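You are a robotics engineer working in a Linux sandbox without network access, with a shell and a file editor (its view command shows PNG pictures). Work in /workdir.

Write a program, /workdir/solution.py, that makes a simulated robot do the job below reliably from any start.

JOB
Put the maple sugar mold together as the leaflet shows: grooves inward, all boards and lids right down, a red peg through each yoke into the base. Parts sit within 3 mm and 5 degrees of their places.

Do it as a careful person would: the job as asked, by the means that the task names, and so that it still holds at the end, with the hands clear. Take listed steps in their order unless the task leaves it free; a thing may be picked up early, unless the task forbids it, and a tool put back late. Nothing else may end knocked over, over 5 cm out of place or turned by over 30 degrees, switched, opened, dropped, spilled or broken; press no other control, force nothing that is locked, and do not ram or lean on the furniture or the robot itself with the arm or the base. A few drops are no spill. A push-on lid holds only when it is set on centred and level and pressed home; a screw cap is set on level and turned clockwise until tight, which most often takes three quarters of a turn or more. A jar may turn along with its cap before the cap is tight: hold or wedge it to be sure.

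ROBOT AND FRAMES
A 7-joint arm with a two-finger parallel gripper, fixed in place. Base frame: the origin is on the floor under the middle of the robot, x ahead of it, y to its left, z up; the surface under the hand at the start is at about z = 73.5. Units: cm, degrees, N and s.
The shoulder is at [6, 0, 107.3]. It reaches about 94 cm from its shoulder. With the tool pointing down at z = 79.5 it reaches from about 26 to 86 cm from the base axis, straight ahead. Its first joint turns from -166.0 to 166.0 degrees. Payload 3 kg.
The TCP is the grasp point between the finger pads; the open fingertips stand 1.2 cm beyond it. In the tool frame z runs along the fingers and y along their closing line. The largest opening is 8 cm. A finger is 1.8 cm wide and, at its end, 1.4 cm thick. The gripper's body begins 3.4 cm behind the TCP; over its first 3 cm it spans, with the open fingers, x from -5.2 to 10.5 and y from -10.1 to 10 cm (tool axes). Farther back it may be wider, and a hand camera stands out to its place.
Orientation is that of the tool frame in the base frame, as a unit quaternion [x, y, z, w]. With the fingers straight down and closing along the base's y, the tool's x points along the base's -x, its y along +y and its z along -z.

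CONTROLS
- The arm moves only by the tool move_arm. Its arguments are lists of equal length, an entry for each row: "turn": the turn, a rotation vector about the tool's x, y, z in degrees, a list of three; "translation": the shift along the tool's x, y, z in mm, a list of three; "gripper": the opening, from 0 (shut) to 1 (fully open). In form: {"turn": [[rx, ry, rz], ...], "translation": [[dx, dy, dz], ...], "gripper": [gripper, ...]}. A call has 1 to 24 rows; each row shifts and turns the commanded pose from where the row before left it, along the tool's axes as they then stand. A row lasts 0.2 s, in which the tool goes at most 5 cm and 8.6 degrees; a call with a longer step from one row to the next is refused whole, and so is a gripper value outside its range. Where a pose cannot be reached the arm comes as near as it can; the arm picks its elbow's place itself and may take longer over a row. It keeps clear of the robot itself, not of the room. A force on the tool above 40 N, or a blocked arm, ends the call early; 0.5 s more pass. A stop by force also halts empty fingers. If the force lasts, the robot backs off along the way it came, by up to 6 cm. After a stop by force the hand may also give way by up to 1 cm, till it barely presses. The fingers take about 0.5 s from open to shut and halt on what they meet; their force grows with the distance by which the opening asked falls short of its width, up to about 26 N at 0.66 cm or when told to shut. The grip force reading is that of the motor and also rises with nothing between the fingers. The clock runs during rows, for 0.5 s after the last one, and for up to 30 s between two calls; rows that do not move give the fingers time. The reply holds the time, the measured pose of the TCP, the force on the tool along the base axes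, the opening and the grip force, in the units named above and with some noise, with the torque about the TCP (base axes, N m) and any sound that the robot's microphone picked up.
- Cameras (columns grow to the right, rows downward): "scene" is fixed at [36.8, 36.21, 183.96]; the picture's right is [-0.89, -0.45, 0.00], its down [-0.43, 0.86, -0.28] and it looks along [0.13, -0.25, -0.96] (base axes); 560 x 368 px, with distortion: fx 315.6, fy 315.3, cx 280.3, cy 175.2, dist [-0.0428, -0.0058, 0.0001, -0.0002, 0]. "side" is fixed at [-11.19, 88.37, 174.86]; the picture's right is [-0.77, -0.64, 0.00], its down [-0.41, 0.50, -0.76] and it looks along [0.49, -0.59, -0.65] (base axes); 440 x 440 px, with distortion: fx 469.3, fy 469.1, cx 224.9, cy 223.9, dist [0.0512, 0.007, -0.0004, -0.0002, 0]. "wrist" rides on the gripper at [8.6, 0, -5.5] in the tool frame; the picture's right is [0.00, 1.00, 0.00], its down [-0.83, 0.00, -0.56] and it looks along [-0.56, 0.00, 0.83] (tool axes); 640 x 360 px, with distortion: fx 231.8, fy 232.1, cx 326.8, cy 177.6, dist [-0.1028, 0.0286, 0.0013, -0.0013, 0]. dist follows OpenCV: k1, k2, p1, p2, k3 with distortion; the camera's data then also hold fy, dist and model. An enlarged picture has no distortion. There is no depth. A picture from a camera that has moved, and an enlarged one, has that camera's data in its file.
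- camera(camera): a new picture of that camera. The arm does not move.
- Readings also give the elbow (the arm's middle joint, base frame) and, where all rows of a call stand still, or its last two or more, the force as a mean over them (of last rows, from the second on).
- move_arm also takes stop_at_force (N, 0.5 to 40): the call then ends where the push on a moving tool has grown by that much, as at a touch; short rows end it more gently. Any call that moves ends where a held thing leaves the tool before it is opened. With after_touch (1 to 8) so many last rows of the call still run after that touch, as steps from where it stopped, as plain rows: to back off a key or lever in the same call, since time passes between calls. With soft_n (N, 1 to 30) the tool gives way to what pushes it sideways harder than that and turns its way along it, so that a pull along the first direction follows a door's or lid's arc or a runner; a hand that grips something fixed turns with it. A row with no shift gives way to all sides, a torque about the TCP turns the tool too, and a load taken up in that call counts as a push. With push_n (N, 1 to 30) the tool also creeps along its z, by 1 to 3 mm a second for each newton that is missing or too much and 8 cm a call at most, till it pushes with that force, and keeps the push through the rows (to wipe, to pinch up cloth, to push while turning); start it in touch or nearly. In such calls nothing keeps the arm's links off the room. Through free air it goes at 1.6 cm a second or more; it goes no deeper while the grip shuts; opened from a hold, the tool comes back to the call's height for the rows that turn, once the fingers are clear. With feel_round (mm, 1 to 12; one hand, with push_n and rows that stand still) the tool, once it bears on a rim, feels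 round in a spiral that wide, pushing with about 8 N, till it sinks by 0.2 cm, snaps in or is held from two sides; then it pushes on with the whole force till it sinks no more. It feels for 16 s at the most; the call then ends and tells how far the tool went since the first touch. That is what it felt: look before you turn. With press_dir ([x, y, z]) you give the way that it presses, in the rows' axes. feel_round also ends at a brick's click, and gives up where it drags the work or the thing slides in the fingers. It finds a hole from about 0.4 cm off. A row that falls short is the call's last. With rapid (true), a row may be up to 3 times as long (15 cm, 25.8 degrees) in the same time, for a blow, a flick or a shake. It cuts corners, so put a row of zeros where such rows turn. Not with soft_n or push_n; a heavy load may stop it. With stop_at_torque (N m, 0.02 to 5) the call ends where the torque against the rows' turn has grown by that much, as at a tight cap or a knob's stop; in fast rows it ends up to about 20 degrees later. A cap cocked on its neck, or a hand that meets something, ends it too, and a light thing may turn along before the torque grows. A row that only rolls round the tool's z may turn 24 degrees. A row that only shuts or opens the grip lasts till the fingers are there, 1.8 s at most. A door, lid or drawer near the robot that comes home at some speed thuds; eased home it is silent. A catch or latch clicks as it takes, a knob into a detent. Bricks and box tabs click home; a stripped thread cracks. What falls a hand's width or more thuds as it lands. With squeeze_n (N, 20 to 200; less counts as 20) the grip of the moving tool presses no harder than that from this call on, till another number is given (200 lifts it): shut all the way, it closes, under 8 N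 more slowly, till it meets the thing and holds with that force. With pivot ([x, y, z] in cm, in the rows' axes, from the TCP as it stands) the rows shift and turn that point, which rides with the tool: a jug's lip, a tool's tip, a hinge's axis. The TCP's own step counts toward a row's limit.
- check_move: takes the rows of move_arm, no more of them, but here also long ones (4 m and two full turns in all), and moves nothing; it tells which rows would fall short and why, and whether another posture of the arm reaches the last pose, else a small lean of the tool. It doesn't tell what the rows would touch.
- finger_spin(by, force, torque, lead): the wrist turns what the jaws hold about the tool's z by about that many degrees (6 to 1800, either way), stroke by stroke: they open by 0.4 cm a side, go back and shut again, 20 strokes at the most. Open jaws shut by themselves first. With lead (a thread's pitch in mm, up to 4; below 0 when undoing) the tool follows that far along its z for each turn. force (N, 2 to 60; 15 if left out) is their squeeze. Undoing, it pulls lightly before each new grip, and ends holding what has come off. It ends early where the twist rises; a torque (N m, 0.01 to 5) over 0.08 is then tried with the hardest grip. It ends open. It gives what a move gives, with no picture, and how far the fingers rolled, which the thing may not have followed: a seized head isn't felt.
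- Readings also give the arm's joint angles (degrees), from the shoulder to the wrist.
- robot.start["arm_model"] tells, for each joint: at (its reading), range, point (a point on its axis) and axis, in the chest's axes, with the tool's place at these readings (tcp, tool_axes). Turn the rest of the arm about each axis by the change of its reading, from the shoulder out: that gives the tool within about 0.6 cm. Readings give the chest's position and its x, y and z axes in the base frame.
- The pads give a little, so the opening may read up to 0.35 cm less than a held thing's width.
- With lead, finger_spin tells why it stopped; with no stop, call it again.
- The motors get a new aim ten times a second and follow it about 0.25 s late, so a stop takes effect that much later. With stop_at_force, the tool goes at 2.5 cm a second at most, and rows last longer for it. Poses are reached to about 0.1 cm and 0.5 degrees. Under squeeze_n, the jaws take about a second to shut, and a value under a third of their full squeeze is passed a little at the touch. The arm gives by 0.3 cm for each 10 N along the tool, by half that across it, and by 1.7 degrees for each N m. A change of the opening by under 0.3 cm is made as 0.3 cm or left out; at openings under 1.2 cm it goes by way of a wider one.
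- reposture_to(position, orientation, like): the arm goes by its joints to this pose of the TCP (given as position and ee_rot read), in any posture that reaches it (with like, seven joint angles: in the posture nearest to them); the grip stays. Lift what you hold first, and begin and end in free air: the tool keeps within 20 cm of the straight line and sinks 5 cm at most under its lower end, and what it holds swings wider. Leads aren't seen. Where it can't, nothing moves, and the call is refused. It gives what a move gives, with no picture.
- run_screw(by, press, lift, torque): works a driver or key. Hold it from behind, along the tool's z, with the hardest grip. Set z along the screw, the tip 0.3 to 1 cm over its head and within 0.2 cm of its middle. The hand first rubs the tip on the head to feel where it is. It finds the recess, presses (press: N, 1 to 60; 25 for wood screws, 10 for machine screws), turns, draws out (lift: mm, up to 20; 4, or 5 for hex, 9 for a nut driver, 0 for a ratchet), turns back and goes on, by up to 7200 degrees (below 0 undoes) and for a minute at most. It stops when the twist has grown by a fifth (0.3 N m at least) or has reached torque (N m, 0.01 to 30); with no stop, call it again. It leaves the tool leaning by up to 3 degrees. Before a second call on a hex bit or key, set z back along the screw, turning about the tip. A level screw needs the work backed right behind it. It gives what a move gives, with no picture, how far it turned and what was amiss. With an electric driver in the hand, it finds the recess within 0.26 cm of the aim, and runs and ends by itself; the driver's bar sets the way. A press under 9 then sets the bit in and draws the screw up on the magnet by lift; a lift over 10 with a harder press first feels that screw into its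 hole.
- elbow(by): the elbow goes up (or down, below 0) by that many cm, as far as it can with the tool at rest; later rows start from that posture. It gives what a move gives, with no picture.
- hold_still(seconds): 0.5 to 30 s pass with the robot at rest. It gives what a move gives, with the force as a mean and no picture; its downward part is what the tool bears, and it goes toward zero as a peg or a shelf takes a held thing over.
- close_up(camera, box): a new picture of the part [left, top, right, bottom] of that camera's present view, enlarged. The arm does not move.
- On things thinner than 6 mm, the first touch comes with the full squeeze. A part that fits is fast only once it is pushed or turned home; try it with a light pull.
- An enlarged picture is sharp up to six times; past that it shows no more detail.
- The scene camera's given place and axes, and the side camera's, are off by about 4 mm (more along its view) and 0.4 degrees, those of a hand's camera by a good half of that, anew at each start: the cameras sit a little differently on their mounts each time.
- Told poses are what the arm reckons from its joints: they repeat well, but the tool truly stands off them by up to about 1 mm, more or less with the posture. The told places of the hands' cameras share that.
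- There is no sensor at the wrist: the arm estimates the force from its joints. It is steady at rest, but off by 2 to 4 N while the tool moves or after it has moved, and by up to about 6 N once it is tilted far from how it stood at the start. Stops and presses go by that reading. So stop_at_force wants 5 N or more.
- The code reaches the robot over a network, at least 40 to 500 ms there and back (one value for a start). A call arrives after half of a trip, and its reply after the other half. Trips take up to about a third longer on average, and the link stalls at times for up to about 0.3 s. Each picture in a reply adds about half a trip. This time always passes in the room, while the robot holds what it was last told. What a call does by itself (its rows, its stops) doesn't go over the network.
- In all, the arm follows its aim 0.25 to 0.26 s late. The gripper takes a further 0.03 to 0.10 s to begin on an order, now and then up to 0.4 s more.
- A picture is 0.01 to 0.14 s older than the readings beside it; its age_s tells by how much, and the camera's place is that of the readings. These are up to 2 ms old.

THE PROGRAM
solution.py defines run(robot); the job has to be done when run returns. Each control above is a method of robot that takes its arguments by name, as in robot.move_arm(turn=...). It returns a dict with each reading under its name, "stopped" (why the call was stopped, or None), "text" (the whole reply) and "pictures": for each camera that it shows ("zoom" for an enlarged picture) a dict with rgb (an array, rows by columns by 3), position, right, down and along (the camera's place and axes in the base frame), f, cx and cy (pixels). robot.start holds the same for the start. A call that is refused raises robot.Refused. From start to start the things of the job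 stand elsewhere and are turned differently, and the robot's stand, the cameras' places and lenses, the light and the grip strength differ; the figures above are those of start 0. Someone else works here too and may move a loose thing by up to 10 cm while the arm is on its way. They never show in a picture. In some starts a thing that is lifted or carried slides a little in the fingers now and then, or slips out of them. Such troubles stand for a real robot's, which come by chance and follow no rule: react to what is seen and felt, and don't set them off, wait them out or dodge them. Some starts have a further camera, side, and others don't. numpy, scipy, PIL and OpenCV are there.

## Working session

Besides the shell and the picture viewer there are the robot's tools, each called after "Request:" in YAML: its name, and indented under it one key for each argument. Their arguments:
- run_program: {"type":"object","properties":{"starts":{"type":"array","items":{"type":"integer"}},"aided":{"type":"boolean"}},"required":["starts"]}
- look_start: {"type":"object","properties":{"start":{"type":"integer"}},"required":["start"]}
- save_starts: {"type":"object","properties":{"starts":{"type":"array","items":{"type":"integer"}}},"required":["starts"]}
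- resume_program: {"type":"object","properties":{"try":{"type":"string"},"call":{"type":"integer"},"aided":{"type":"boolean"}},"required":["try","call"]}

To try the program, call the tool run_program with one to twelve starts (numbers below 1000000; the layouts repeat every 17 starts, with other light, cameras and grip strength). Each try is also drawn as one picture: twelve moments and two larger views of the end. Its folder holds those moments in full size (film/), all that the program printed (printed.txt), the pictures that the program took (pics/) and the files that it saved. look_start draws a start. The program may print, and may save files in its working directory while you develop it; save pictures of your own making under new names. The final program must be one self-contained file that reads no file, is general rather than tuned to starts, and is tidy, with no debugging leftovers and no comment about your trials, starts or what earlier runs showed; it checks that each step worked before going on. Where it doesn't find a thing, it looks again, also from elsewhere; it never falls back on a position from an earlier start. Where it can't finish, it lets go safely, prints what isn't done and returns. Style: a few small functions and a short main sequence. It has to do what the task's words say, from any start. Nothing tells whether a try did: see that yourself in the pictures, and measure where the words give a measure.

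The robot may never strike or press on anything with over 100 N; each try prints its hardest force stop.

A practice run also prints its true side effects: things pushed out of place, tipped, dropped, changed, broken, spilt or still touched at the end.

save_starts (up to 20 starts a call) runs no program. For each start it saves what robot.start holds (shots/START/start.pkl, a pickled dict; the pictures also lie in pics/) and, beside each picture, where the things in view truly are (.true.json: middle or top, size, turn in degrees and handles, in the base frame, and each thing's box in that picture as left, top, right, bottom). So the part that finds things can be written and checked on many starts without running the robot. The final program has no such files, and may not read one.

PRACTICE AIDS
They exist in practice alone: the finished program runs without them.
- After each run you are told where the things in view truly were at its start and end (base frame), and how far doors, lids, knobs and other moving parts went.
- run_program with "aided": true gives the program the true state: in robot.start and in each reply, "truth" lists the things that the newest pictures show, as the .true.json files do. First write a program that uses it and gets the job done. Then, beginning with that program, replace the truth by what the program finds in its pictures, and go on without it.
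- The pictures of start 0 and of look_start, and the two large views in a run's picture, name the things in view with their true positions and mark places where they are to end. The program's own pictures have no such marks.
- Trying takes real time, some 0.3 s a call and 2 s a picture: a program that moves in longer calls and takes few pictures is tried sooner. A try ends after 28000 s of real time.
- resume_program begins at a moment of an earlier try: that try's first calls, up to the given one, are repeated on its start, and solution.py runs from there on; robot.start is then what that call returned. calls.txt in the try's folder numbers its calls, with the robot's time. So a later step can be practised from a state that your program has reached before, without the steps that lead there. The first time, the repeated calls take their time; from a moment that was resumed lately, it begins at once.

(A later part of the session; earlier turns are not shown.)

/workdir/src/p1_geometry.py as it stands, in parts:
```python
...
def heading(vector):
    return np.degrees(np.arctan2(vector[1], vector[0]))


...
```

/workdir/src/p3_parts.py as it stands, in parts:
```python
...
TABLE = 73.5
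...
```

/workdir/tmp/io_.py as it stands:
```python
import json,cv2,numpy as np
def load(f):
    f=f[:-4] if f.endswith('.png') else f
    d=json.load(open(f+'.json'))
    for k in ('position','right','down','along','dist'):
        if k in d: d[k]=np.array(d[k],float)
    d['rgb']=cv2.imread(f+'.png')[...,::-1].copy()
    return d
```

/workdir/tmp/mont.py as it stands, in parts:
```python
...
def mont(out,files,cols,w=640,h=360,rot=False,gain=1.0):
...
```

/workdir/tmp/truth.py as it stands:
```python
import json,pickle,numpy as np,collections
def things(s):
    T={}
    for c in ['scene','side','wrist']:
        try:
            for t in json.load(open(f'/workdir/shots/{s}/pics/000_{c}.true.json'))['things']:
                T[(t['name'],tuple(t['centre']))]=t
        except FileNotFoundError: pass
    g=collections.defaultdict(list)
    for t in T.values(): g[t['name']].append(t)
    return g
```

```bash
            if part.kind in {SIDE: (), CROSS: (SIDE,), YOKE: (SIDE,), PEG: (YOKE,), LID: (SIDE, CROSS)}[kind]:
                fit = Fit([view], part.kind.shape, base.pose @ BASE.seats[seat][1], plays[part.kind], scene.solids(part))
                if fit.support > 0.5:
                    part.pose = fit.pose
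                    LOG('  part', seat, fit.support, fit.count, fit.moved)

    def seat_pose(self, seat):
        """The seat's pose, following the parts that form it."""
        base, (kind, nominal) = self.scene.base, BASE.seats[seat]
        x = nominal[0, 3]

        def follow(index, y, z):
            return apply(inv(base.pose) @ base.parts[index].pose @ inv(BASE.seats[index][1]), (x, y, z))

        middle, angle = (x, 0), 0
        if kind is PEG:
            middle = follow(seat - 2, 0, 7.8)
        elif kind is not SIDE:
            right, left = follow(0, -2.9, 7.2), follow(1, 2.9, 7.2)
            middle, angle = (right + left) / 2, heading(left - right) - 90
        if kind is LID:
            middle[0], angle = (follow(seat - 9, 0, 7.2) + follow(seat - 8, 0, 7.2))[0] / 2, angle / 2
        return base.pose @ shift(*middle[:2]) @ turn(z=angle) @ shift(-x) @ nominal

    def lead_in(self, target, marks, end):
        """Put one end of a side board into its slot, slide it to the slot's end, and lower the other."""
        arm = self.arm

        def tool(along, height, pitch):
            return target @ shift(end * (14 + along), 0, height) @ turn(y=end * pitch) @ shift(-end * 14) @ inv(arm.load.pose)

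        arm.move(tool(-0.3, 1.6, 1.9))
        arm.settle(tool(-0.3, 0.95, 1.9), marks, 0.04)
        if arm.move(raised(arm.pose, -0.65), 0.1, stop_at_force=6):
            arm.move(tool(0.17, 0.3, 1.9), 0.15)
            LOG('slid', (apply(inv(target) @ arm.pose, marks) * 10).round(1).tolist(), arm.reply['wrist_force'])
            arm.move(tool(0.17, 0.3, 0), 0.1, stop_at_force=7)

    def lower_into(self, target, seat, end):
        """Lower the held part into its seat. True if it went right down."""
        arm, load, kind = self.arm, self.arm.load, self.arm.load.kind
        marks = apply(load.pose, np.outer((1, -1), (*kind.foot, 0)))
        above = raised(target, kind.entry + 0.15) @ inv(load.pose)
        if kind is SIDE:
            self.lead_in(target, marks, end)
        else:
            arm.move(raised(above, 0.6))
            arm.settle(above, marks, 0.035)
            arm.move(raised(arm.pose, -1.2 if kind is PEG else -0.5), 0.1, stop_at_force=6)
        LOG('enter', (apply(inv(target) @ arm.pose, marks) * 10).round(1).tolist(), arm.reply['wrist_force'])
        if kind is PEG and not arm.stopped:
            hole = (self.scene.base.pose @ BASE.seats[seat][1])[:3, 3]
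            over_hole = shift(*hole - target[:3, 3] + 1.3 * UP) @ target @ inv(load.pose)
            if arm.move(over_hole, 0.3, stop_at_force=7):
                arm.settle(over_hole, marks, 0.05)
        last = 0.5 if kind is YOKE else -0.45
        if not arm.stopped:
            arm.move(raised(arm.pose, last - (arm.pose @ load.pose - target)[2, 3]), 0.2, stop_at_force=7)
        gap = (apply(arm.pose, marks)[:, 2] - target[2, 3]).mean()
        LOG('gap', gap, (apply(inv(target) @ arm.pose, marks) * 10).round(1).tolist(), arm.reply['wrist_force'], arm.reply['wrist_torque'])
        if gap < (0.72 if kind is YOKE else 0.33):
            return True
        arm.move(raised(arm.pose, above[2, 3] + 0.6 - arm.pose[2, 3]), 0.5)
        return False

    def release(self, seat):
        """Let go of a part in its seat and see that it stays there."""
        arm, base, held = self.arm, self.scene.base, Thing(self.arm.load.kind, self.arm.load.pose)
        base.parts[seat] = Thing(held.kind, self.seat_pose(seat))
        self.let_go(1.0)
        if not self.scene.sits_right(seat, [arm.look(base.parts[seat].corners)]):
            arm.set_opening(0)
            if abs(arm.opening - held.kind.width) < 0.3:
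                arm.load = held
                del base.parts[seat]
            raise Trouble(f"the {held.kind.name} does not sit right")

    def insert(self, seats):
        """Set the held part into one of these seats."""
        arm, scene, kind = self.arm, self.scene, self.arm.load.kind
        ways = list(ways_in(scene, kind, inv(arm.load.pose), seats, scene.solids())) if kind is BASE.seats[seats[0]][0] else []
        if ways:
            _, seat, same = min(ways)
            LOG('=== insert', seat, arm.reply['clock'])
            lookout = raised(scene.base.pose @ BASE.seats[seat][1], kind.entry + 2.5) @ same @ inv(arm.load.pose)
            if kind is SIDE:
                lookout = raised(lookout, 8.5) @ shift(5)
            self.go(lookout)
            for attempt in range(4):
                if not self.measure_hold():
                    break
                self.measure_mold(kind)
                end = (-1) ** attempt * (1 if inv(arm.load.pose)[0, 3] > 0 else -1)
                for hop in range(2):
                    jitter = shift(*RANDOM.normal(size=2) * 0.03 * (attempt + hop))
                    if self.lower_into(self.seat_pose(seat) @ same @ jitter, seat, end):
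                        return self.release(seat)
                arm.move(lookout)
        self.put_aside()
        raise Trouble(f"the {kind.name} does not go in")

    def fetch(self, seats):
        """Pick up a part for one of these seats, turning it over first if it has fallen."""
        kind = BASE.seats[seats[0]][0]
        for _ in range(4):
            spare = self.scene.spare(kind)
            for parts in ([part for part in spare if not part.upright], spare):
                if pick := best_pick(self.scene, parts, seats):
                    return self.pick(*pick)
                if turning := best_turn(self.scene, parts, seats):
                    self.pick(*turning[0])
                    self.set_down(turning[1])
                    break
            else:
                break
        raise Trouble(f"no {kind.name} can be got at")

    def assemble(self):
        while seats := self.scene.open_seats():
            if not self.arm.load:
                self.fetch(seats)
            self.insert(seats)

    def back_off(self):
        self.arm.move(backed(self.arm.pose, 5) if self.arm.pose[2, 3] < TRAVEL_LEVEL + 5 else self.arm.pose, 1)

    def leave(self):
        """Let go of what is held and take the hand up and away."""
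        if self.arm.load:
            self.put_aside()
        self.go(posed(SHOULDER + (50, 0, 5), 0, 0, 0))

E
cat > src/p9_main.py <<'E'

def run(robot):
    job = Job(robot)
    try:
        for _ in range(PATIENCE):
            try:
                job.take_stock()
                if not job.scene.open_seats():
                    break
                job.assemble()
            except Trouble as trouble:
                LOG('TROUBLE', trouble, job.arm.reply['clock']); print(int(job.arm.reply['clock']), len(job.scene.base.parts), trouble)
                try:
                    job.back_off()
                except Trouble:
                    pass
        job.leave()
        print('done', len(job.scene.base.parts), job.arm.reply['clock'])
    finally:
        FLUSH()
E
cat > tmp/debug_head.py <<'E'

PATIENCE = 8
_LOG, _PICS, _SNAPS = [], [], []
np.set_printoptions(precision=2, suppress=True, linewidth=200)
def LOG(*a):
    _LOG.append(' '.join('%.2f' % x if isinstance(x, (float, np.floating)) else ' '.join(str(x).split()) for x in a))
def DRAW(view, shape, pose, others):
    if not _PICS or _PICS[-1][0] is not view:
        _PICS.append((view, np.clip(view.rgb[..., ::-1] * 1.4, 0, 255).astype(np.uint8)))
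    _LOG[-1] += ' #%d' % (len(_PICS) - 1)
    for u in view.pixels(visible_edges(view, shape, pose, others)[0]):
        cv2.circle(_PICS[-1][1], tuple(int(x) for x in u * 16), 9, (0, 255, 0), -1, cv2.LINE_AA, 4)
def SNAP(what, scene, views, kind=None):
    _SNAPS.append(dict(what=what, kind=kind and kind.name, tint=scene.tint,
        views=[(cv2.imencode('.png', v.rgb.astype(np.uint8))[1], v.tool, v.camera, v.f, v.centre, norm((v.hand[1][1] - v.hand[2][1])[:3, 3])) for v in views],
        things=[(t.kind.name, t.pose, {s: p.pose for s, p in t.parts.items()}) for t in scene.things]))
    LOG('snap', len(_SNAPS) - 1, what)
def FLUSH():
    open('log.txt', 'w').write('\n'.join(_LOG) + '\n')
    import pickle
    pickle.dump(_SNAPS, open('snaps.pkl', 'wb'))
    pickle.dump([cv2.imencode('.jpg', im)[1] for _, im in _PICS], open('overlays.pkl', 'wb'))
def INJECT(job):
    pass

E
rm -rf .git; bash tmp/build.sh && cat > tmp/planall.py <<'E'
import sys,time,pickle; sys.path.insert(0,'/workdir')
from solution import *
from truth import things
NAMES = {'sugar mold base': (BASE, 0), 'grooved side board': (SIDE, 0), 'cross board': (CROSS, 90), 'dark yoke': (YOKE, 90), 'red peg': (PEG, 0), 'press lid': (LID, 90)}
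def scene_of(s):
    sc=Scene(); L={}
    for t in sum(things(s).values(),[]):
        k,a=NAMES[t['name']]; L.setdefault(k,[]).append(shift(*t['centre'][:2], t['foot_top_z'][0]) @ turn(z=t['yaw'] + a))
    sc.base.pose=L[BASE][0]; sc.things=[sc.base]+[Thing(k,p) for k in (YOKE,LID) for p in L[k]]
    for k, r, z in ((SIDE, SIDE_RACK, 0), (CROSS, CROSS_RACK, 0), (PEG, PEG_BLOCK, 90)):
        sc.things.append(Thing(r, shift(*np.mean([p[:2, 3] for p in L[k]], 0), TABLE) @ turn(z=heading(L[k][0][:, 0]) + z), range(k.count)))
    return sc
if __name__=='__main__':
  for s in range(17):
    sc=scene_of(s); o=[]; t0=time.time()
    while seats:=sc.open_seats():
        kind=BASE.seats[seats[0]][0]; p=best_pick(sc,sc.spare(kind),seats)
        if not p: o.append('NONE '+kind.name); p=(sc.spare(kind)[0],); seat=seats[0]
        else:
            part,grip,roll,w,op=p; lean=np.degrees(np.arccos(-grip[2,2]))
            if lean>1 or abs(grip[0,3])>.1 or abs(six_of(roll)[3])>1: o.append((kind.name[:4],float(grip[0,3]),round(lean),round(six_of(roll)[3])))
            seat=min(ways_in(sc,kind,grip,seats,sc.solids(part)))[1]
        sc.remove(p[0]); sc.base.parts[seat]=Thing(kind,sc.base.pose@BASE.seats[seat][1])
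    print(s,o,round(time.time()-t0,1))
E
cd tmp; python3 planall.py
```

```text
0 [('yoke', 2.0, 0, 0)] 0.4
1 [('side', 0.0, 0, -3), ('yoke', 0.0, 8, 0), ('yoke', 2.0, 0, 0)] 0.4
2 [('side', 2.6, 0, 6), 'NONE side board'] 0.8
3 [('side', 0.0, 0, -3), ('yoke', 0.0, 8, 0), ('yoke', 0.0, 0, -5)] 0.4
4 [('side', 0.0, 8, 3), ('side', -7.8, 8, -6), ('yoke', 0.0, 0, 5)] 0.8
5 [('side', 0.0, 8, -6), ('lid', 0.0, 15, 0)] 0.4
6 [('side', 0.0, 8, -3)] 0.5
7 [('side', 2.6, 8, 6), 'NONE side board', ('lid', 0.0, 30, 0)] 0.4
8 [('side', -2.6, 8, -6), ('yoke', 0.0, 0, -5)] 0.4
9 [('side', 0.0, 8, -3)] 0.6
10 [('yoke', 0.0, 0, 5)] 0.7
11 [('cros', 0.0, 8, 0), ('yoke', -2.0, 8, 0), ('peg', 0.0, 8, 0), ('lid', 0.0, 8, 0)] 0.3
12 [('yoke', 2.0, 0, 0), ('yoke', 0.0, 0, 5)] 0.4
13 [('yoke', 0.0, 0, -5)] 0.6
14 [('side', 0.0, 8, 0)] 0.4
15 [('side', 0.0, 8, 0)] 0.6
16 [('yoke', -2.0, 0, 0)] 0.6
```

Request:
run_program:
  starts: [3,4,8]

```text
start 3: the program ran to its end; ended at 326 s after 181 calls; force stops 0; side effects: none; picture: runs/013_start3/film.png
truly, at the start (base frame, cm): sugar mold base middle [53.9, -26.1, 74.7], turned 126.0 degrees; grooved side board middle [84.5, -16.2, 76.9], turned -137.0 degrees; grooved side board middle [80.7, -12.3, 76.9], turned 43.0 degrees; cross board middle [69.3, 5.3, 76.5], turned -142.0 degrees; cross board middle [65.9, 2.7, 76.5], turned -142.0 degrees; cross board middle [62.6, 0.1, 76.5], turned -142.0 degrees; cross board middle [59.3, -2.5, 76.5], turned -142.0 degrees; cross board middle [56.0, -5.1, 76.5], turned -142.0 degrees; dark yoke middle [29.3, -27.8, 75.1], turned 128.0 degrees; red peg middle [20.4, -44.9, 78.4], turned -116.0 degrees; dark yoke middle [25.0, -37.0, 75.1], turned -146.0 degrees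; red peg middle [24.9, -47.0, 78.4], turned -116.0 degrees; press lid middle [38.8, -37.1, 75.3], turned -161.0 degrees; press lid middle [38.4, -51.6, 75.3], turned -130.0 degrees; press lid middle [47.9, -49.8, 75.3], turned -153.0 degrees; press lid middle [50.1, -60.7, 75.3], turned 0.0 degrees
truly, at the end (base frame, cm): sugar mold base middle [53.9, -26.1, 74.7], turned 126.0 degrees; grooved side board middle [84.5, -16.2, 76.9], turned -137.0 degrees; grooved side board middle [80.7, -12.3, 76.9], turned 43.0 degrees; cross board middle [69.3, 5.3, 76.5], turned -142.0 degrees; cross board middle [65.9, 2.7, 76.5], turned -142.0 degrees; cross board middle [62.6, 0.1, 76.5], turned -142.0 degrees; cross board middle [59.3, -2.5, 76.5], turned -142.0 degrees; cross board middle [56.0, -5.1, 76.5], turned -142.0 degrees; dark yoke middle [29.3, -27.8, 75.1], turned 128.0 degrees; red peg middle [20.4, -44.9, 78.4], turned -116.0 degrees; dark yoke middle [25.0, -37.0, 75.1], turned -146.0 degrees; red peg middle [24.9, -47.0, 78.4], turned -116.0 degrees; press lid middle [38.8, -37.1, 75.3], turned -161.0 degrees; press lid middle [38.4, -51.6, 75.3], turned -130.0 degrees; press lid middle [47.9, -49.8, 75.3], turned -153.0 degrees; press lid middle [50.1, -60.7, 75.3], turned 0.0 degrees
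49 0 the base is not where it was
86 0 the base is not where it was
126 0 the base is not where it was
165 0 the base is not where it was
202 0 the base is not where it was
242 0 the base is not where it was
282 0 the base is not where it was
319 0 the base is not where it was
done 0 325.9

start 4: the program crashed; ended at 347 s after 211 calls; force stops 0; side effects: none; picture: runs/013_start4/film.png
truly, at the start (base frame, cm): sugar mold base middle [56.1, 22.1, 74.7], turned 32.0 degrees; grooved side board middle [70.5, 56.6, 76.9], turned -78.0 degrees; grooved side board middle [65.2, 55.5, 76.9], turned 102.0 degrees; cross board middle [54.8, 59.1, 76.5], turned -97.0 degrees; cross board middle [54.3, 54.9, 76.5], turned -97.0 degrees; cross board middle [53.8, 50.7, 76.5], turned -97.0 degrees; cross board middle [53.3, 46.5, 76.5], turned -97.0 degrees; cross board middle [52.8, 42.4, 76.5], turned -97.0 degrees; dark yoke middle [46.3, 3.3, 75.1], turned -107.0 degrees; red peg middle [46.5, -20.6, 78.4], turned -99.0 degrees; dark yoke middle [48.0, -6.6, 75.1], turned -158.0 degrees; red peg middle [51.4, -21.5, 78.4], turned -99.0 degrees; press lid middle [62.4, -2.4, 75.3], turned -102.0 degrees; press lid middle [58.8, -11.5, 75.3], turned -109.0 degrees; press lid middle [71.3, -2.0, 75.3], turned -84.0 degrees; press lid middle [77.1, -11.3, 75.3], turned -117.0 degrees
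truly, at the end (base frame, cm): sugar mold base middle [55.5, 21.7, 74.7], turned 32.0 degrees; grooved side board middle [57.1, 19.0, 77.9], turned -148.0 degrees; grooved side board middle [53.8, 24.3, 77.9], turned 32.0 degrees; cross board middle [64.2, 27.2, 78.3], turned 32.0 degrees; cross board middle [54.3, 54.9, 76.5], turned -97.0 degrees; cross board middle [53.8, 50.7, 76.5], turned -97.0 degrees; cross board middle [53.3, 46.5, 76.5], turned -97.0 degrees; cross board middle [52.8, 42.4, 76.5], turned -97.0 degrees; dark yoke middle [46.3, 3.3, 75.1], turned -107.0 degrees; red peg middle [46.5, -20.6, 78.4], turned -99.0 degrees; dark yoke middle [48.0, -6.6, 75.1], turned -158.0 degrees; red peg middle [51.4, -21.5, 78.4], turned -99.0 degrees; press lid middle [62.4, -2.4, 75.3], turned -102.0 degrees; press lid middle [58.8, -11.5, 75.3], turned -109.0 degrees; press lid middle [71.3, -2.0, 75.3], turned -84.0 degrees; press lid middle [77.1, -11.3, 75.3], turned -117.0 degrees
104 1 the side board does not sit right
325 3 the grip on the cross board failed
328 3 the arm fell short
333 3 the arm fell short
336 3 the arm fell short
338 3 the arm fell short
340 3 the arm fell short
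343 3 the arm fell short
Traceback (most recent call last):
  File "solution.py", line 1379, in run
    job.leave()
    ~~~~~~~~~^^
  File "solution.py", line 1336, in leave
    self.go(posed(SHOULDER + (50, 0, 5), 0, 0, 0))
    ~~~~~~~^^^^^^^^^^^^^^^^^^^^^^^^^^^^^^^^^^^^^^^
  File "solution.py", line 1024, in go
    self.arm.travel(goal, self.scene.solids())
    ~~~~~~~~~~~~~~~^^^^^^^^^^^^^^^^^^^^^^^^^^^
  File "solution.py", line 707, in travel
    raise Trouble("the arm fell short")
<run_path>.Trouble: the arm fell short

start 8: the program crashed; ended at 298 s after 184 calls; force stops 0; side effects: none; picture: runs/013_start8/film.png
truly, at the start (base frame, cm): sugar mold base middle [35.5, 49.8, 74.7], turned 90.0 degrees; grooved side board middle [22.8, 81.5, 76.9], turned -37.0 degrees; grooved side board middle [19.5, 77.1, 76.9], turned 143.0 degrees; cross board middle [7.2, 71.8, 76.5], turned -70.0 degrees; cross board middle [8.6, 67.9, 76.5], turned -70.0 degrees; cross board middle [10.0, 63.9, 76.5], turned -70.0 degrees; cross board middle [11.5, 60.0, 76.5], turned -70.0 degrees; cross board middle [12.9, 56.0, 76.5], turned -70.0 degrees; dark yoke middle [43.3, 26.8, 75.1], turned 112.0 degrees; red peg middle [68.0, 27.5, 78.4], turned -77.0 degrees; dark yoke middle [47.8, 20.3, 75.1], turned -63.0 degrees; red peg middle [72.9, 28.6, 78.4], turned -77.0 degrees; press lid middle [53.5, 37.0, 75.3], turned -33.0 degrees; press lid middle [61.5, 34.3, 75.3], turned -54.0 degrees; press lid middle [66.8, 48.3, 75.3], turned -59.0 degrees; press lid middle [73.9, 39.6, 75.3], turned -40.0 degrees
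truly, at the end (base frame, cm): sugar mold base middle [35.6, 49.4, 74.7], turned 90.0 degrees; grooved side board middle [38.8, 49.3, 77.9], turned -90.0 degrees; grooved side board middle [32.5, 49.3, 77.9], turned 90.0 degrees; cross board middle [7.2, 71.8, 76.5], turned -70.0 degrees; cross board middle [35.8, 59.7, 78.3], turned 90.0 degrees; cross board middle [10.0, 63.9, 76.5], turned -70.0 degrees; cross board middle [11.5, 60.0, 76.5], turned -70.0 degrees; cross board middle [12.9, 56.1, 76.5], turned -70.0 degrees; dark yoke middle [43.3, 26.8, 75.1], turned 112.0 degrees; red peg middle [68.0, 27.5, 78.4], turned -77.0 degrees; dark yoke middle [47.8, 20.3, 75.1], turned -63.0 degrees; red peg middle [72.9, 28.6, 78.4], turned -77.0 degrees; press lid middle [53.5, 37.0, 75.3], turned -33.0 degrees; press lid middle [61.5, 34.3, 75.3], turned -54.0 degrees; press lid middle [66.8, 48.3, 75.3], turned -59.0 degrees; press lid middle [73.9, 39.6, 75.3], turned -40.0 degrees
19 0 the base is not in sight
47 0 the base is not in sight
278 3 the grip on the cross board failed
284 3 the arm fell short
288 3 the arm fell short
290 3 the arm fell short
292 3 the arm fell short
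295 3 the arm fell short
Traceback (most recent call last):
  File "solution.py", line 1379, in run
    job.leave()
    ~~~~~~~~~^^
  File "solution.py", line 1336, in leave
    self.go(posed(SHOULDER + (50, 0, 5), 0, 0, 0))
    ~~~~~~~^^^^^^^^^^^^^^^^^^^^^^^^^^^^^^^^^^^^^^^
  File "solution.py", line 1024, in go
    self.arm.travel(goal, self.scene.solids())
    ~~~~~~~~~~~~~~~^^^^^^^^^^^^^^^^^^^^^^^^^^^
  File "solution.py", line 707, in travel
    raise Trouble("the arm fell short")
<run_path>.Trouble: the arm fell short
```

```bash
cd /workdir && head -30 runs/013_start3/log.txt; echo ....; grep -v "^confirm\|^settle" runs/013_start4/log.txt | cut -c1-200 | sed -n 1,200p | grep -n "" | sed -n 14,120p
```

```text
find base [] 0.88 [ 53.9 -26.31 73.36 -0.05 -0.01 -53.55]
find side board rack [0, 1] 0.65 [ 82.66 -14.19 73.78 -0.04 0.06 -136.72]
find cross board rack [0, 1, 2, 3, 4] 0.59 [ 62.72 0.03 73.23 0.02 -0.1 128.24]
find peg block [0, 1] 0.57 [ 22.75 -46.27 73.48 -0.08 0.11 -25.56]
find leaflet [] 0.82 [ 71.51 -37.66 74.02 11.77 28.44 -43.79]
confirm side board 0.71 1077 [-0.03 0.03 0.09 -0.33 0.18 -0.16]
confirm side board 0.71 1346 [-0.02 0.01 0.02 -0.81 -0.49 -0.1 ]
confirm cross board 0.80 531 [-0. 0.09 -0.1 0.9 -0.74 -0.37]
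confirm cross board 0.81 541 [ 0.01 0.12 -0.09 0.16 -0.07 -0.92]
confirm cross board 0.72 552 [-0.1 0.02 -0.06 -0.49 1.3 1.24]
confirm cross board 0.67 548 [-0.01 0.14 -0.06 0.69 -1.6 0.03]
confirm cross board 0.73 562 [-0.12 0.06 -0.01 0.33 -0.05 2.17]
confirm peg 0.67 40 [-0.05 -0.03 0. 0.06 -0.04 -0. ]
confirm peg 0.74 94 [ 0.08 -0.01 -0.01 -0.67 -0.17 0.02]
find yoke [] 0.73 [ 24.91 -37.27 73.38 -0.01 0.18 -55.37]
find yoke [] 0.69 [ 29.05 -28.12 73.43 0.07 0.01 -142.66]
find lid [] 0.67 [ 47.98 -50.09 73.42 -0.05 0.05 116.47]
find lid [] 0.82 [ 38.71 -37.31 73.33 0.07 -0.05 -69.52]
find lid [] 0.75 [ 50.07 -60.89 73.38 -0.05 0.07 89.56]
find lid [] 0.68 [ 38.38 -51.8 73.49 0.03 -0.04 139.91]
snap 0 survey
calib 0.92 [-0.11 -0.04 0.25 -0.1 0.11 -0.04]
calib 0.81 [-0.14 0.17 0.25 -0.15 -0.31 -0.08]
calib 0.90 [-0.08 0.23 0.24 0.11 0.03 0.02]
TROUBLE the base is not where it was 49.20
confirm base 0.76 2560 [-0. 0.11 -0.1 -0.04 0.04 0.04]
confirm side board rack 0.72 3249 [-0.13 0.05 0.14 -0. 0.12 -0.01]
confirm cross board rack 0.74 3746 [-0.06 0.08 -0.04 -0.04 -0.08 -0.44]
confirm peg block 0.86 588 [-0.12 0.1 -0.06 -0.07 0.01 -0.52]
confirm leaflet 0.69 299 [-0.07 0.14 -0.02 -0. -0.01 0.11]
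....
14:calib 0.92 [ 0.08 0.38 -0.23 -0.12 -0.05 -0.15]
15:calib 0.93 [ 0.05 0.03 -0.12 -0.04 -0.08 -0.16]
16:calib 0.95 [ 0.4 0.02 -0.13 0.23 -0.27 -0.09]
17:calib 0.98 [ 0.43 0.1 -0.12 -0.1 -0.22 -0.07]
18:mount [0.12 0.03 0.32 0.11 0.11 0.03]
19:snap 1 survey
20:=== pick side board [ 65.03 55.3 74.3 -0.31 0.12 -77.58] grip [ 0. 0. 4.7 12.56 -0. 179.56] 0.00 1.30 3.70 [59.27 6.95 -3.78] 64.60
21:grip 1.30 21.90 [0.2, -1.1, 1.3]
22:=== insert 1 78.50
23:hold 0.89 109 [-0.1 -0. 0.1 -0.01 -0.07 0.03] 1.30 #1
24:slid [[141.5, -0.5, 2.3], [-138.4, -0.2, 12.0]] [-0.1, -0.4, 1.2]
25:enter [[141.8, 0.7, 2.1], [-138.2, -0.7, 3.9]] [-0.9, 0.2, 0.3]
26:STOP stopped in row 3: the force on the tool change [0.0, 0.4, 1.1] [54.09, 24.52, 80.39] 98.20
27:gap 0.30 [[141.6, 0.7, 2.1], [-138.4, -0.1, 3.9]] [0.0, 0.4, 1.1] [-0.19, 0.21, 0.07]
28:sits 1 1.00 181 [ 0.19 0.05 0.21 0.81 -1.31 0.22] 0.60 #3
29:TROUBLE the side board does not sit right 104.50
30:snap 2 survey
31:snap 3 inspect
32:sits 1 0.91 1004 [ 0.07 0.02 0.39 0.33 -2.17 -0.01] 0.94 #4
33:seek side board 0.91 [54. 24.46 78.48] 0.85 [ 54.03 24.53 75.57 -2.21 -0.74 -147.78]
34:snap 4 seek #5 #6 #7
35:=== pick side board [ 54.03 24.53 75.57 -2.21 -0.74 -147.78] grip [ 0. 0. 4.7 0. -0. 180. ] 0.00 1.30 3.70 [ 5.13 -0.23 1.72] 164.80
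36:grip 1.30 21.80 [-1.0, 1.2, 1.1]
37:=== insert 1 185.00
38:hold 0.88 88 [-0.07 -0.01 0.04 -0.07 0. 0.13] 1.30 #9
39:slid [[140.6, -0.3, 4.4], [-139.3, -0.1, 12.6]] [2.4, 0.9, -0.2]
40:enter [[142.6, 0.1, 3.0], [-137.4, 0.3, 3.2]] [1.4, 1.4, 1.2]
41:STOP stopped in row 4: the force on the tool change [-0.5, 0.0, 3.1] [53.96, 24.41, 79.88] 200.10
42:gap -0.03 [[143.4, 0.4, 0.3], [-136.6, -0.1, -0.7]] [-0.5, 0.0, 3.1] [-0.16, 0.04, 0.15]
43:sits 1 0.99 202 [ 0.34 0.02 -0.03 0.84 -0.33 0.07] 0.38 #11
44:=== pick side board [ 70.2 56.51 74.28 0.22 0.02 102.37] grip [-7.8 0. 4.7 0. -8. 0. ] -6.00 1.30 3.70 [66.06 5.02 -8.67] 204.40
45:grip 1.30 21.60 [-0.2, -0.1, 2.3]
46:=== insert 0 221.20
47:hold 0.64 162 [-0.05 -0.01 -0.04 0.11 -0.06 0.05] 1.30 #13
48:slid [[139.9, 1.1, 15.4], [-139.8, -0.2, 2.5]] [2.9, 1.7, 0.1]
49:enter [[137.4, 0.1, 2.5], [-142.6, 0.2, 3.2]] [2.3, 1.4, -0.3]
50:STOP stopped in row 3: the force on the tool change [-0.8, -1.1, 1.2] [50.53, 14.92, 79.81] 246.00
51:gap 0.02 [[137.2, 0.1, -0.5], [-142.8, 0.2, 0.9]] [-0.8, -1.1, 1.2] [-0.02, 0.07, 0.15]
52:sits 0 0.88 276 [-0.32 0.07 0.02 0.12 0.37 0.02] 0.36 #15
53:=== pick cross board [54.6 58.74 74.25 0.04 -0.02 -7.42] grip [ 0. 0. 3.7 0. -0. 180. ] 0.00 0.80 2.10 [122.18 0. -0.05] 250.30
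54:grip 0.79 21.70 [-0.3, -0.3, 0.2]
55:=== insert 6 270.40
56:hold 0.92 139 [ 0.06 -0. 0.06 -0.05 0.85 0.04] 0.79 #17
57:part 1 0.79 420 [-0.01 0.03 0.01 0. -0.04 -0.17]
58:part 0 0.98 178 [-0.01 0. -0. -0.08 0.01 0.05]
59:enter [[28.9, -0.1, 44.3], [-27.1, 0.1, 44.1]] [-1.9, -0.4, 1.4]
60:gap 0.07 [[28.2, 0.1, 0.7], [-27.8, 0.3, 0.6]] [-1.8, -1.1, 9.7] [0.17, 0.23, 0.16]
61:sits 6 0.89 101 [-0.18 0.04 0.25 0.24 -0.57 -0.38] 0.34 #19
62:=== pick cross board [54.09 54.72 74.31 0.92 0.24 -6.91] grip [ 0. 0. 3.7 0. -0. 180. ] 0.00 0.80 2.10 [124.43 0.75 -0.58] 297.10
63:grip 0.00 17.20 [-0.4, -0.6, 1.0]
64:TROUBLE the grip on the cross board failed 325.40
65:miss [ -8.74 -7.63 -24.42 18.78 10.45 -116.06] (np.float64(0.0), np.float64(1.5727962519769676e-16), np.float64(17.999999999941746)) [2.9, 89.7, 91.0, 75.9, -89.4, 90.7, -208.8]
66:TROUBLE the arm fell short 328.70
67:miss [ -19.94 -7.27 -19.51 17.14 11.62 -106.2 ] (np.float64(0.0), np.float64(-1.4347894216864782e-15), np.float64(17.99999999994175)) [3.4, 88.3, 96.0, 75.1, -89.3, 95.9, -208.9]
68:TROUBLE the arm fell short 333.50
69:miss [-30.54 -10.98 -19.6 15.5 12.67 -96.33] (np.float64(0.0), np.float64(8.665172278718026e-16), np.float64(17.99999999994175)) [3.2, 88.3, 96.0, 75.5, -89.2, 95.8, -208.8]
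70:TROUBLE the arm fell short 336.00
71:miss [ -8.73 -7.44 -19.39 18.78 10.45 -116.06] (np.float64(0.0), np.float64(1.5727962519769676e-16), np.float64(17.999999999941746)) [3.2, 88.3, 96.0, 75.5, -89.2, 95.9, -208.8]
72:TROUBLE the arm fell short 338.40
73:miss [ -19.96 -7.05 -19.49 17.31 11.54 -106.17] (np.float64(0.0), np.float64(-1.4347894216864782e-15), np.float64(17.99999999994175)) [3.4, 89.9, 97.9, 75.7, -91.2, 97.3, -208.6]
74:TROUBLE the arm fell short 340.90
75:miss [-30.48 -10.87 -19.65 15.86 13.09 -95.71] (np.float64(0.0), np.float64(8.665172278718026e-16), np.float64(17.99999999994175)) [2.9, 89.8, 97.7, 76.6, -91.5, 96.9, -208.7]
76:TROUBLE the arm fell short 343.40
77:miss [-48.97 -14.55 -17.44 0.54 -0.87 -63.2 ] (np.float64(0.0), np.float64(0.0), np.float64(-8.591938374015384e-19)) [-8.7, 84.2, 96.7, 97.4, -83.1, 94.9, -207.1]
```

```bash
cd /workdir/tmp && cat > t10.py <<'E'
from dev import *
from truth import things
for s in range(17):
    T=things(s); P=np.array([t['centre'][:2] for L in T.values() for t in L])-(6,0); az=heading(P.T); r=norm(P,axis=1)
    b=np.array(T['sugar mold base'][0]['centre'][:2])-(6,0)
    print(s,len(P),'az %.0f..%.0f r %.0f..%.0f base az %.0f r %.0f'%(az.min(),az.max(),r.min(),r.max(),heading(b),norm(b)),'x min %.0f'%(P[:,0].min()+6))
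E
python3 t10.py
```

```text
0 16 az -37..44 r 45..79 base az 6 r 58 x min 49
1 16 az -29..38 r 47..80 base az 10 r 55 x min 49
2 16 az -28..49 r 44..88 base az 18 r 59 x min 49
3 16 az -72..5 r 36..80 base az -29 r 55 x min 20
4 16 az -27..50 r 40..86 base az 24 r 55 x min 46
5 16 az -73..5 r 44..82 base az -34 r 60 x min 24
6 16 az -30..43 r 45..82 base az 11 r 57 x min 49
7 16 az -29..44 r 51..89 base az 11 r 68 x min 57
8 16 az 23..89 r 46..83 base az 59 r 58 x min 7
9 16 az -32..55 r 40..82 base az 16 r 61 x min 44
10 16 az -22..46 r 44..79 base az 13 r 57 x min 50
11 16 az 1..95 r 42..81 base az 56 r 47 x min 1
12 16 az -39..48 r 39..77 base az 8 r 52 x min 45
13 16 az -27..50 r 47..77 base az 7 r 57 x min 49
14 16 az -32..48 r 44..81 base az 12 r 61 x min 50
15 16 az -29..44 r 40..81 base az 17 r 53 x min 44
16 16 az -30..56 r 38..78 base az 26 r 51 x min 42
```

```bash
cd /workdir/tmp && cat > t10.py <<'E'
from dev import *
from truth import things
ims=[]
for s in list(range(17))+[19,24,34,36,41]:
    T=things(s); P=np.array([t['centre'][:2] for L in T.values() for t in L])-(6,0); az=heading(P.T)
    st=pickle.load(open(f'/workdir/shots/{s}/start.pkl','rb')); p=st['pictures']['scene']; o=np.array(p['position']); a=np.array(p['along'])
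    aim=o+a*(TABLE-o[2])/a[2]; b=np.array(T['sugar mold base'][0]['centre'][:2])-(6,0)
    print(s,'az %.0f..%.0f base %.0f | aim az %.0f r %.0f | hand az %.0f'%(az.min(),az.max(),heading(b),heading(aim-(6,0,0)),norm(aim[:2]-(6,0)),heading(np.array(st['position'])-(6,0,0))),list(st['pictures']))
    if s in (3,5,8,11): ims.append(p['rgb'][...,::-1])
mont('a.png',ims,2)
E
python3 t10.py
```

```text
0 az -37..44 base 6 | aim az 9 r 46 | hand az -43 ['scene', 'wrist', 'side']
1 az -29..38 base 10 | aim az 12 r 46 | hand az 35 ['scene', 'wrist', 'side']
2 az -28..49 base 18 | aim az 20 r 57 | hand az -27 ['scene', 'wrist', 'side']
3 az -72..5 base -29 | aim az -36 r 53 | hand az 18 ['scene', 'wrist', 'side']
4 az -27..50 base 24 | aim az 27 r 46 | hand az 22 ['scene', 'wrist', 'side']
5 az -73..5 base -34 | aim az -36 r 45 | hand az -3 ['scene', 'wrist', 'side']
6 az -30..43 base 11 | aim az 16 r 52 | hand az -22 ['scene', 'wrist', 'side']
7 az -29..44 base 11 | aim az 12 r 50 | hand az -3 ['scene', 'wrist', 'side']
8 az 23..89 base 59 | aim az 65 r 49 | hand az 68 ['scene', 'wrist', 'side']
9 az -32..55 base 16 | aim az 23 r 39 | hand az 17 ['scene', 'wrist', 'side']
10 az -22..46 base 13 | aim az 17 r 64 | hand az -35 ['scene', 'wrist', 'side']
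11 az 1..95 base 56 | aim az 56 r 37 | hand az 18 ['scene', 'wrist', 'side']
12 az -39..48 base 8 | aim az 16 r 43 | hand az -46 ['scene', 'wrist', 'side']
13 az -27..50 base 7 | aim az 20 r 53 | hand az -0 ['scene', 'wrist', 'side']
14 az -32..48 base 12 | aim az 15 r 47 | hand az -0 ['scene', 'wrist', 'side']
15 az -29..44 base 17 | aim az 5 r 50 | hand az 52 ['scene', 'wrist', 'side']
16 az -30..56 base 26 | aim az 31 r 40 | hand az 17 ['scene', 'wrist', 'side']
19 az -28..49 base 18 | aim az 28 r 53 | hand az -27 ['scene', 'wrist', 'side']
24 az -29..44 base 11 | aim az 10 r 53 | hand az 37 ['scene', 'wrist', 'side']
34 az -37..44 base 6 | aim az 12 r 42 | hand az 37 ['scene', 'wrist', 'side']
36 az -28..49 base 18 | aim az 19 r 48 | hand az -31 ['scene', 'wrist', 'side']
41 az -29..44 base 11 | aim az 15 r 53 | hand az 24 ['scene', 'wrist', 'side']
```

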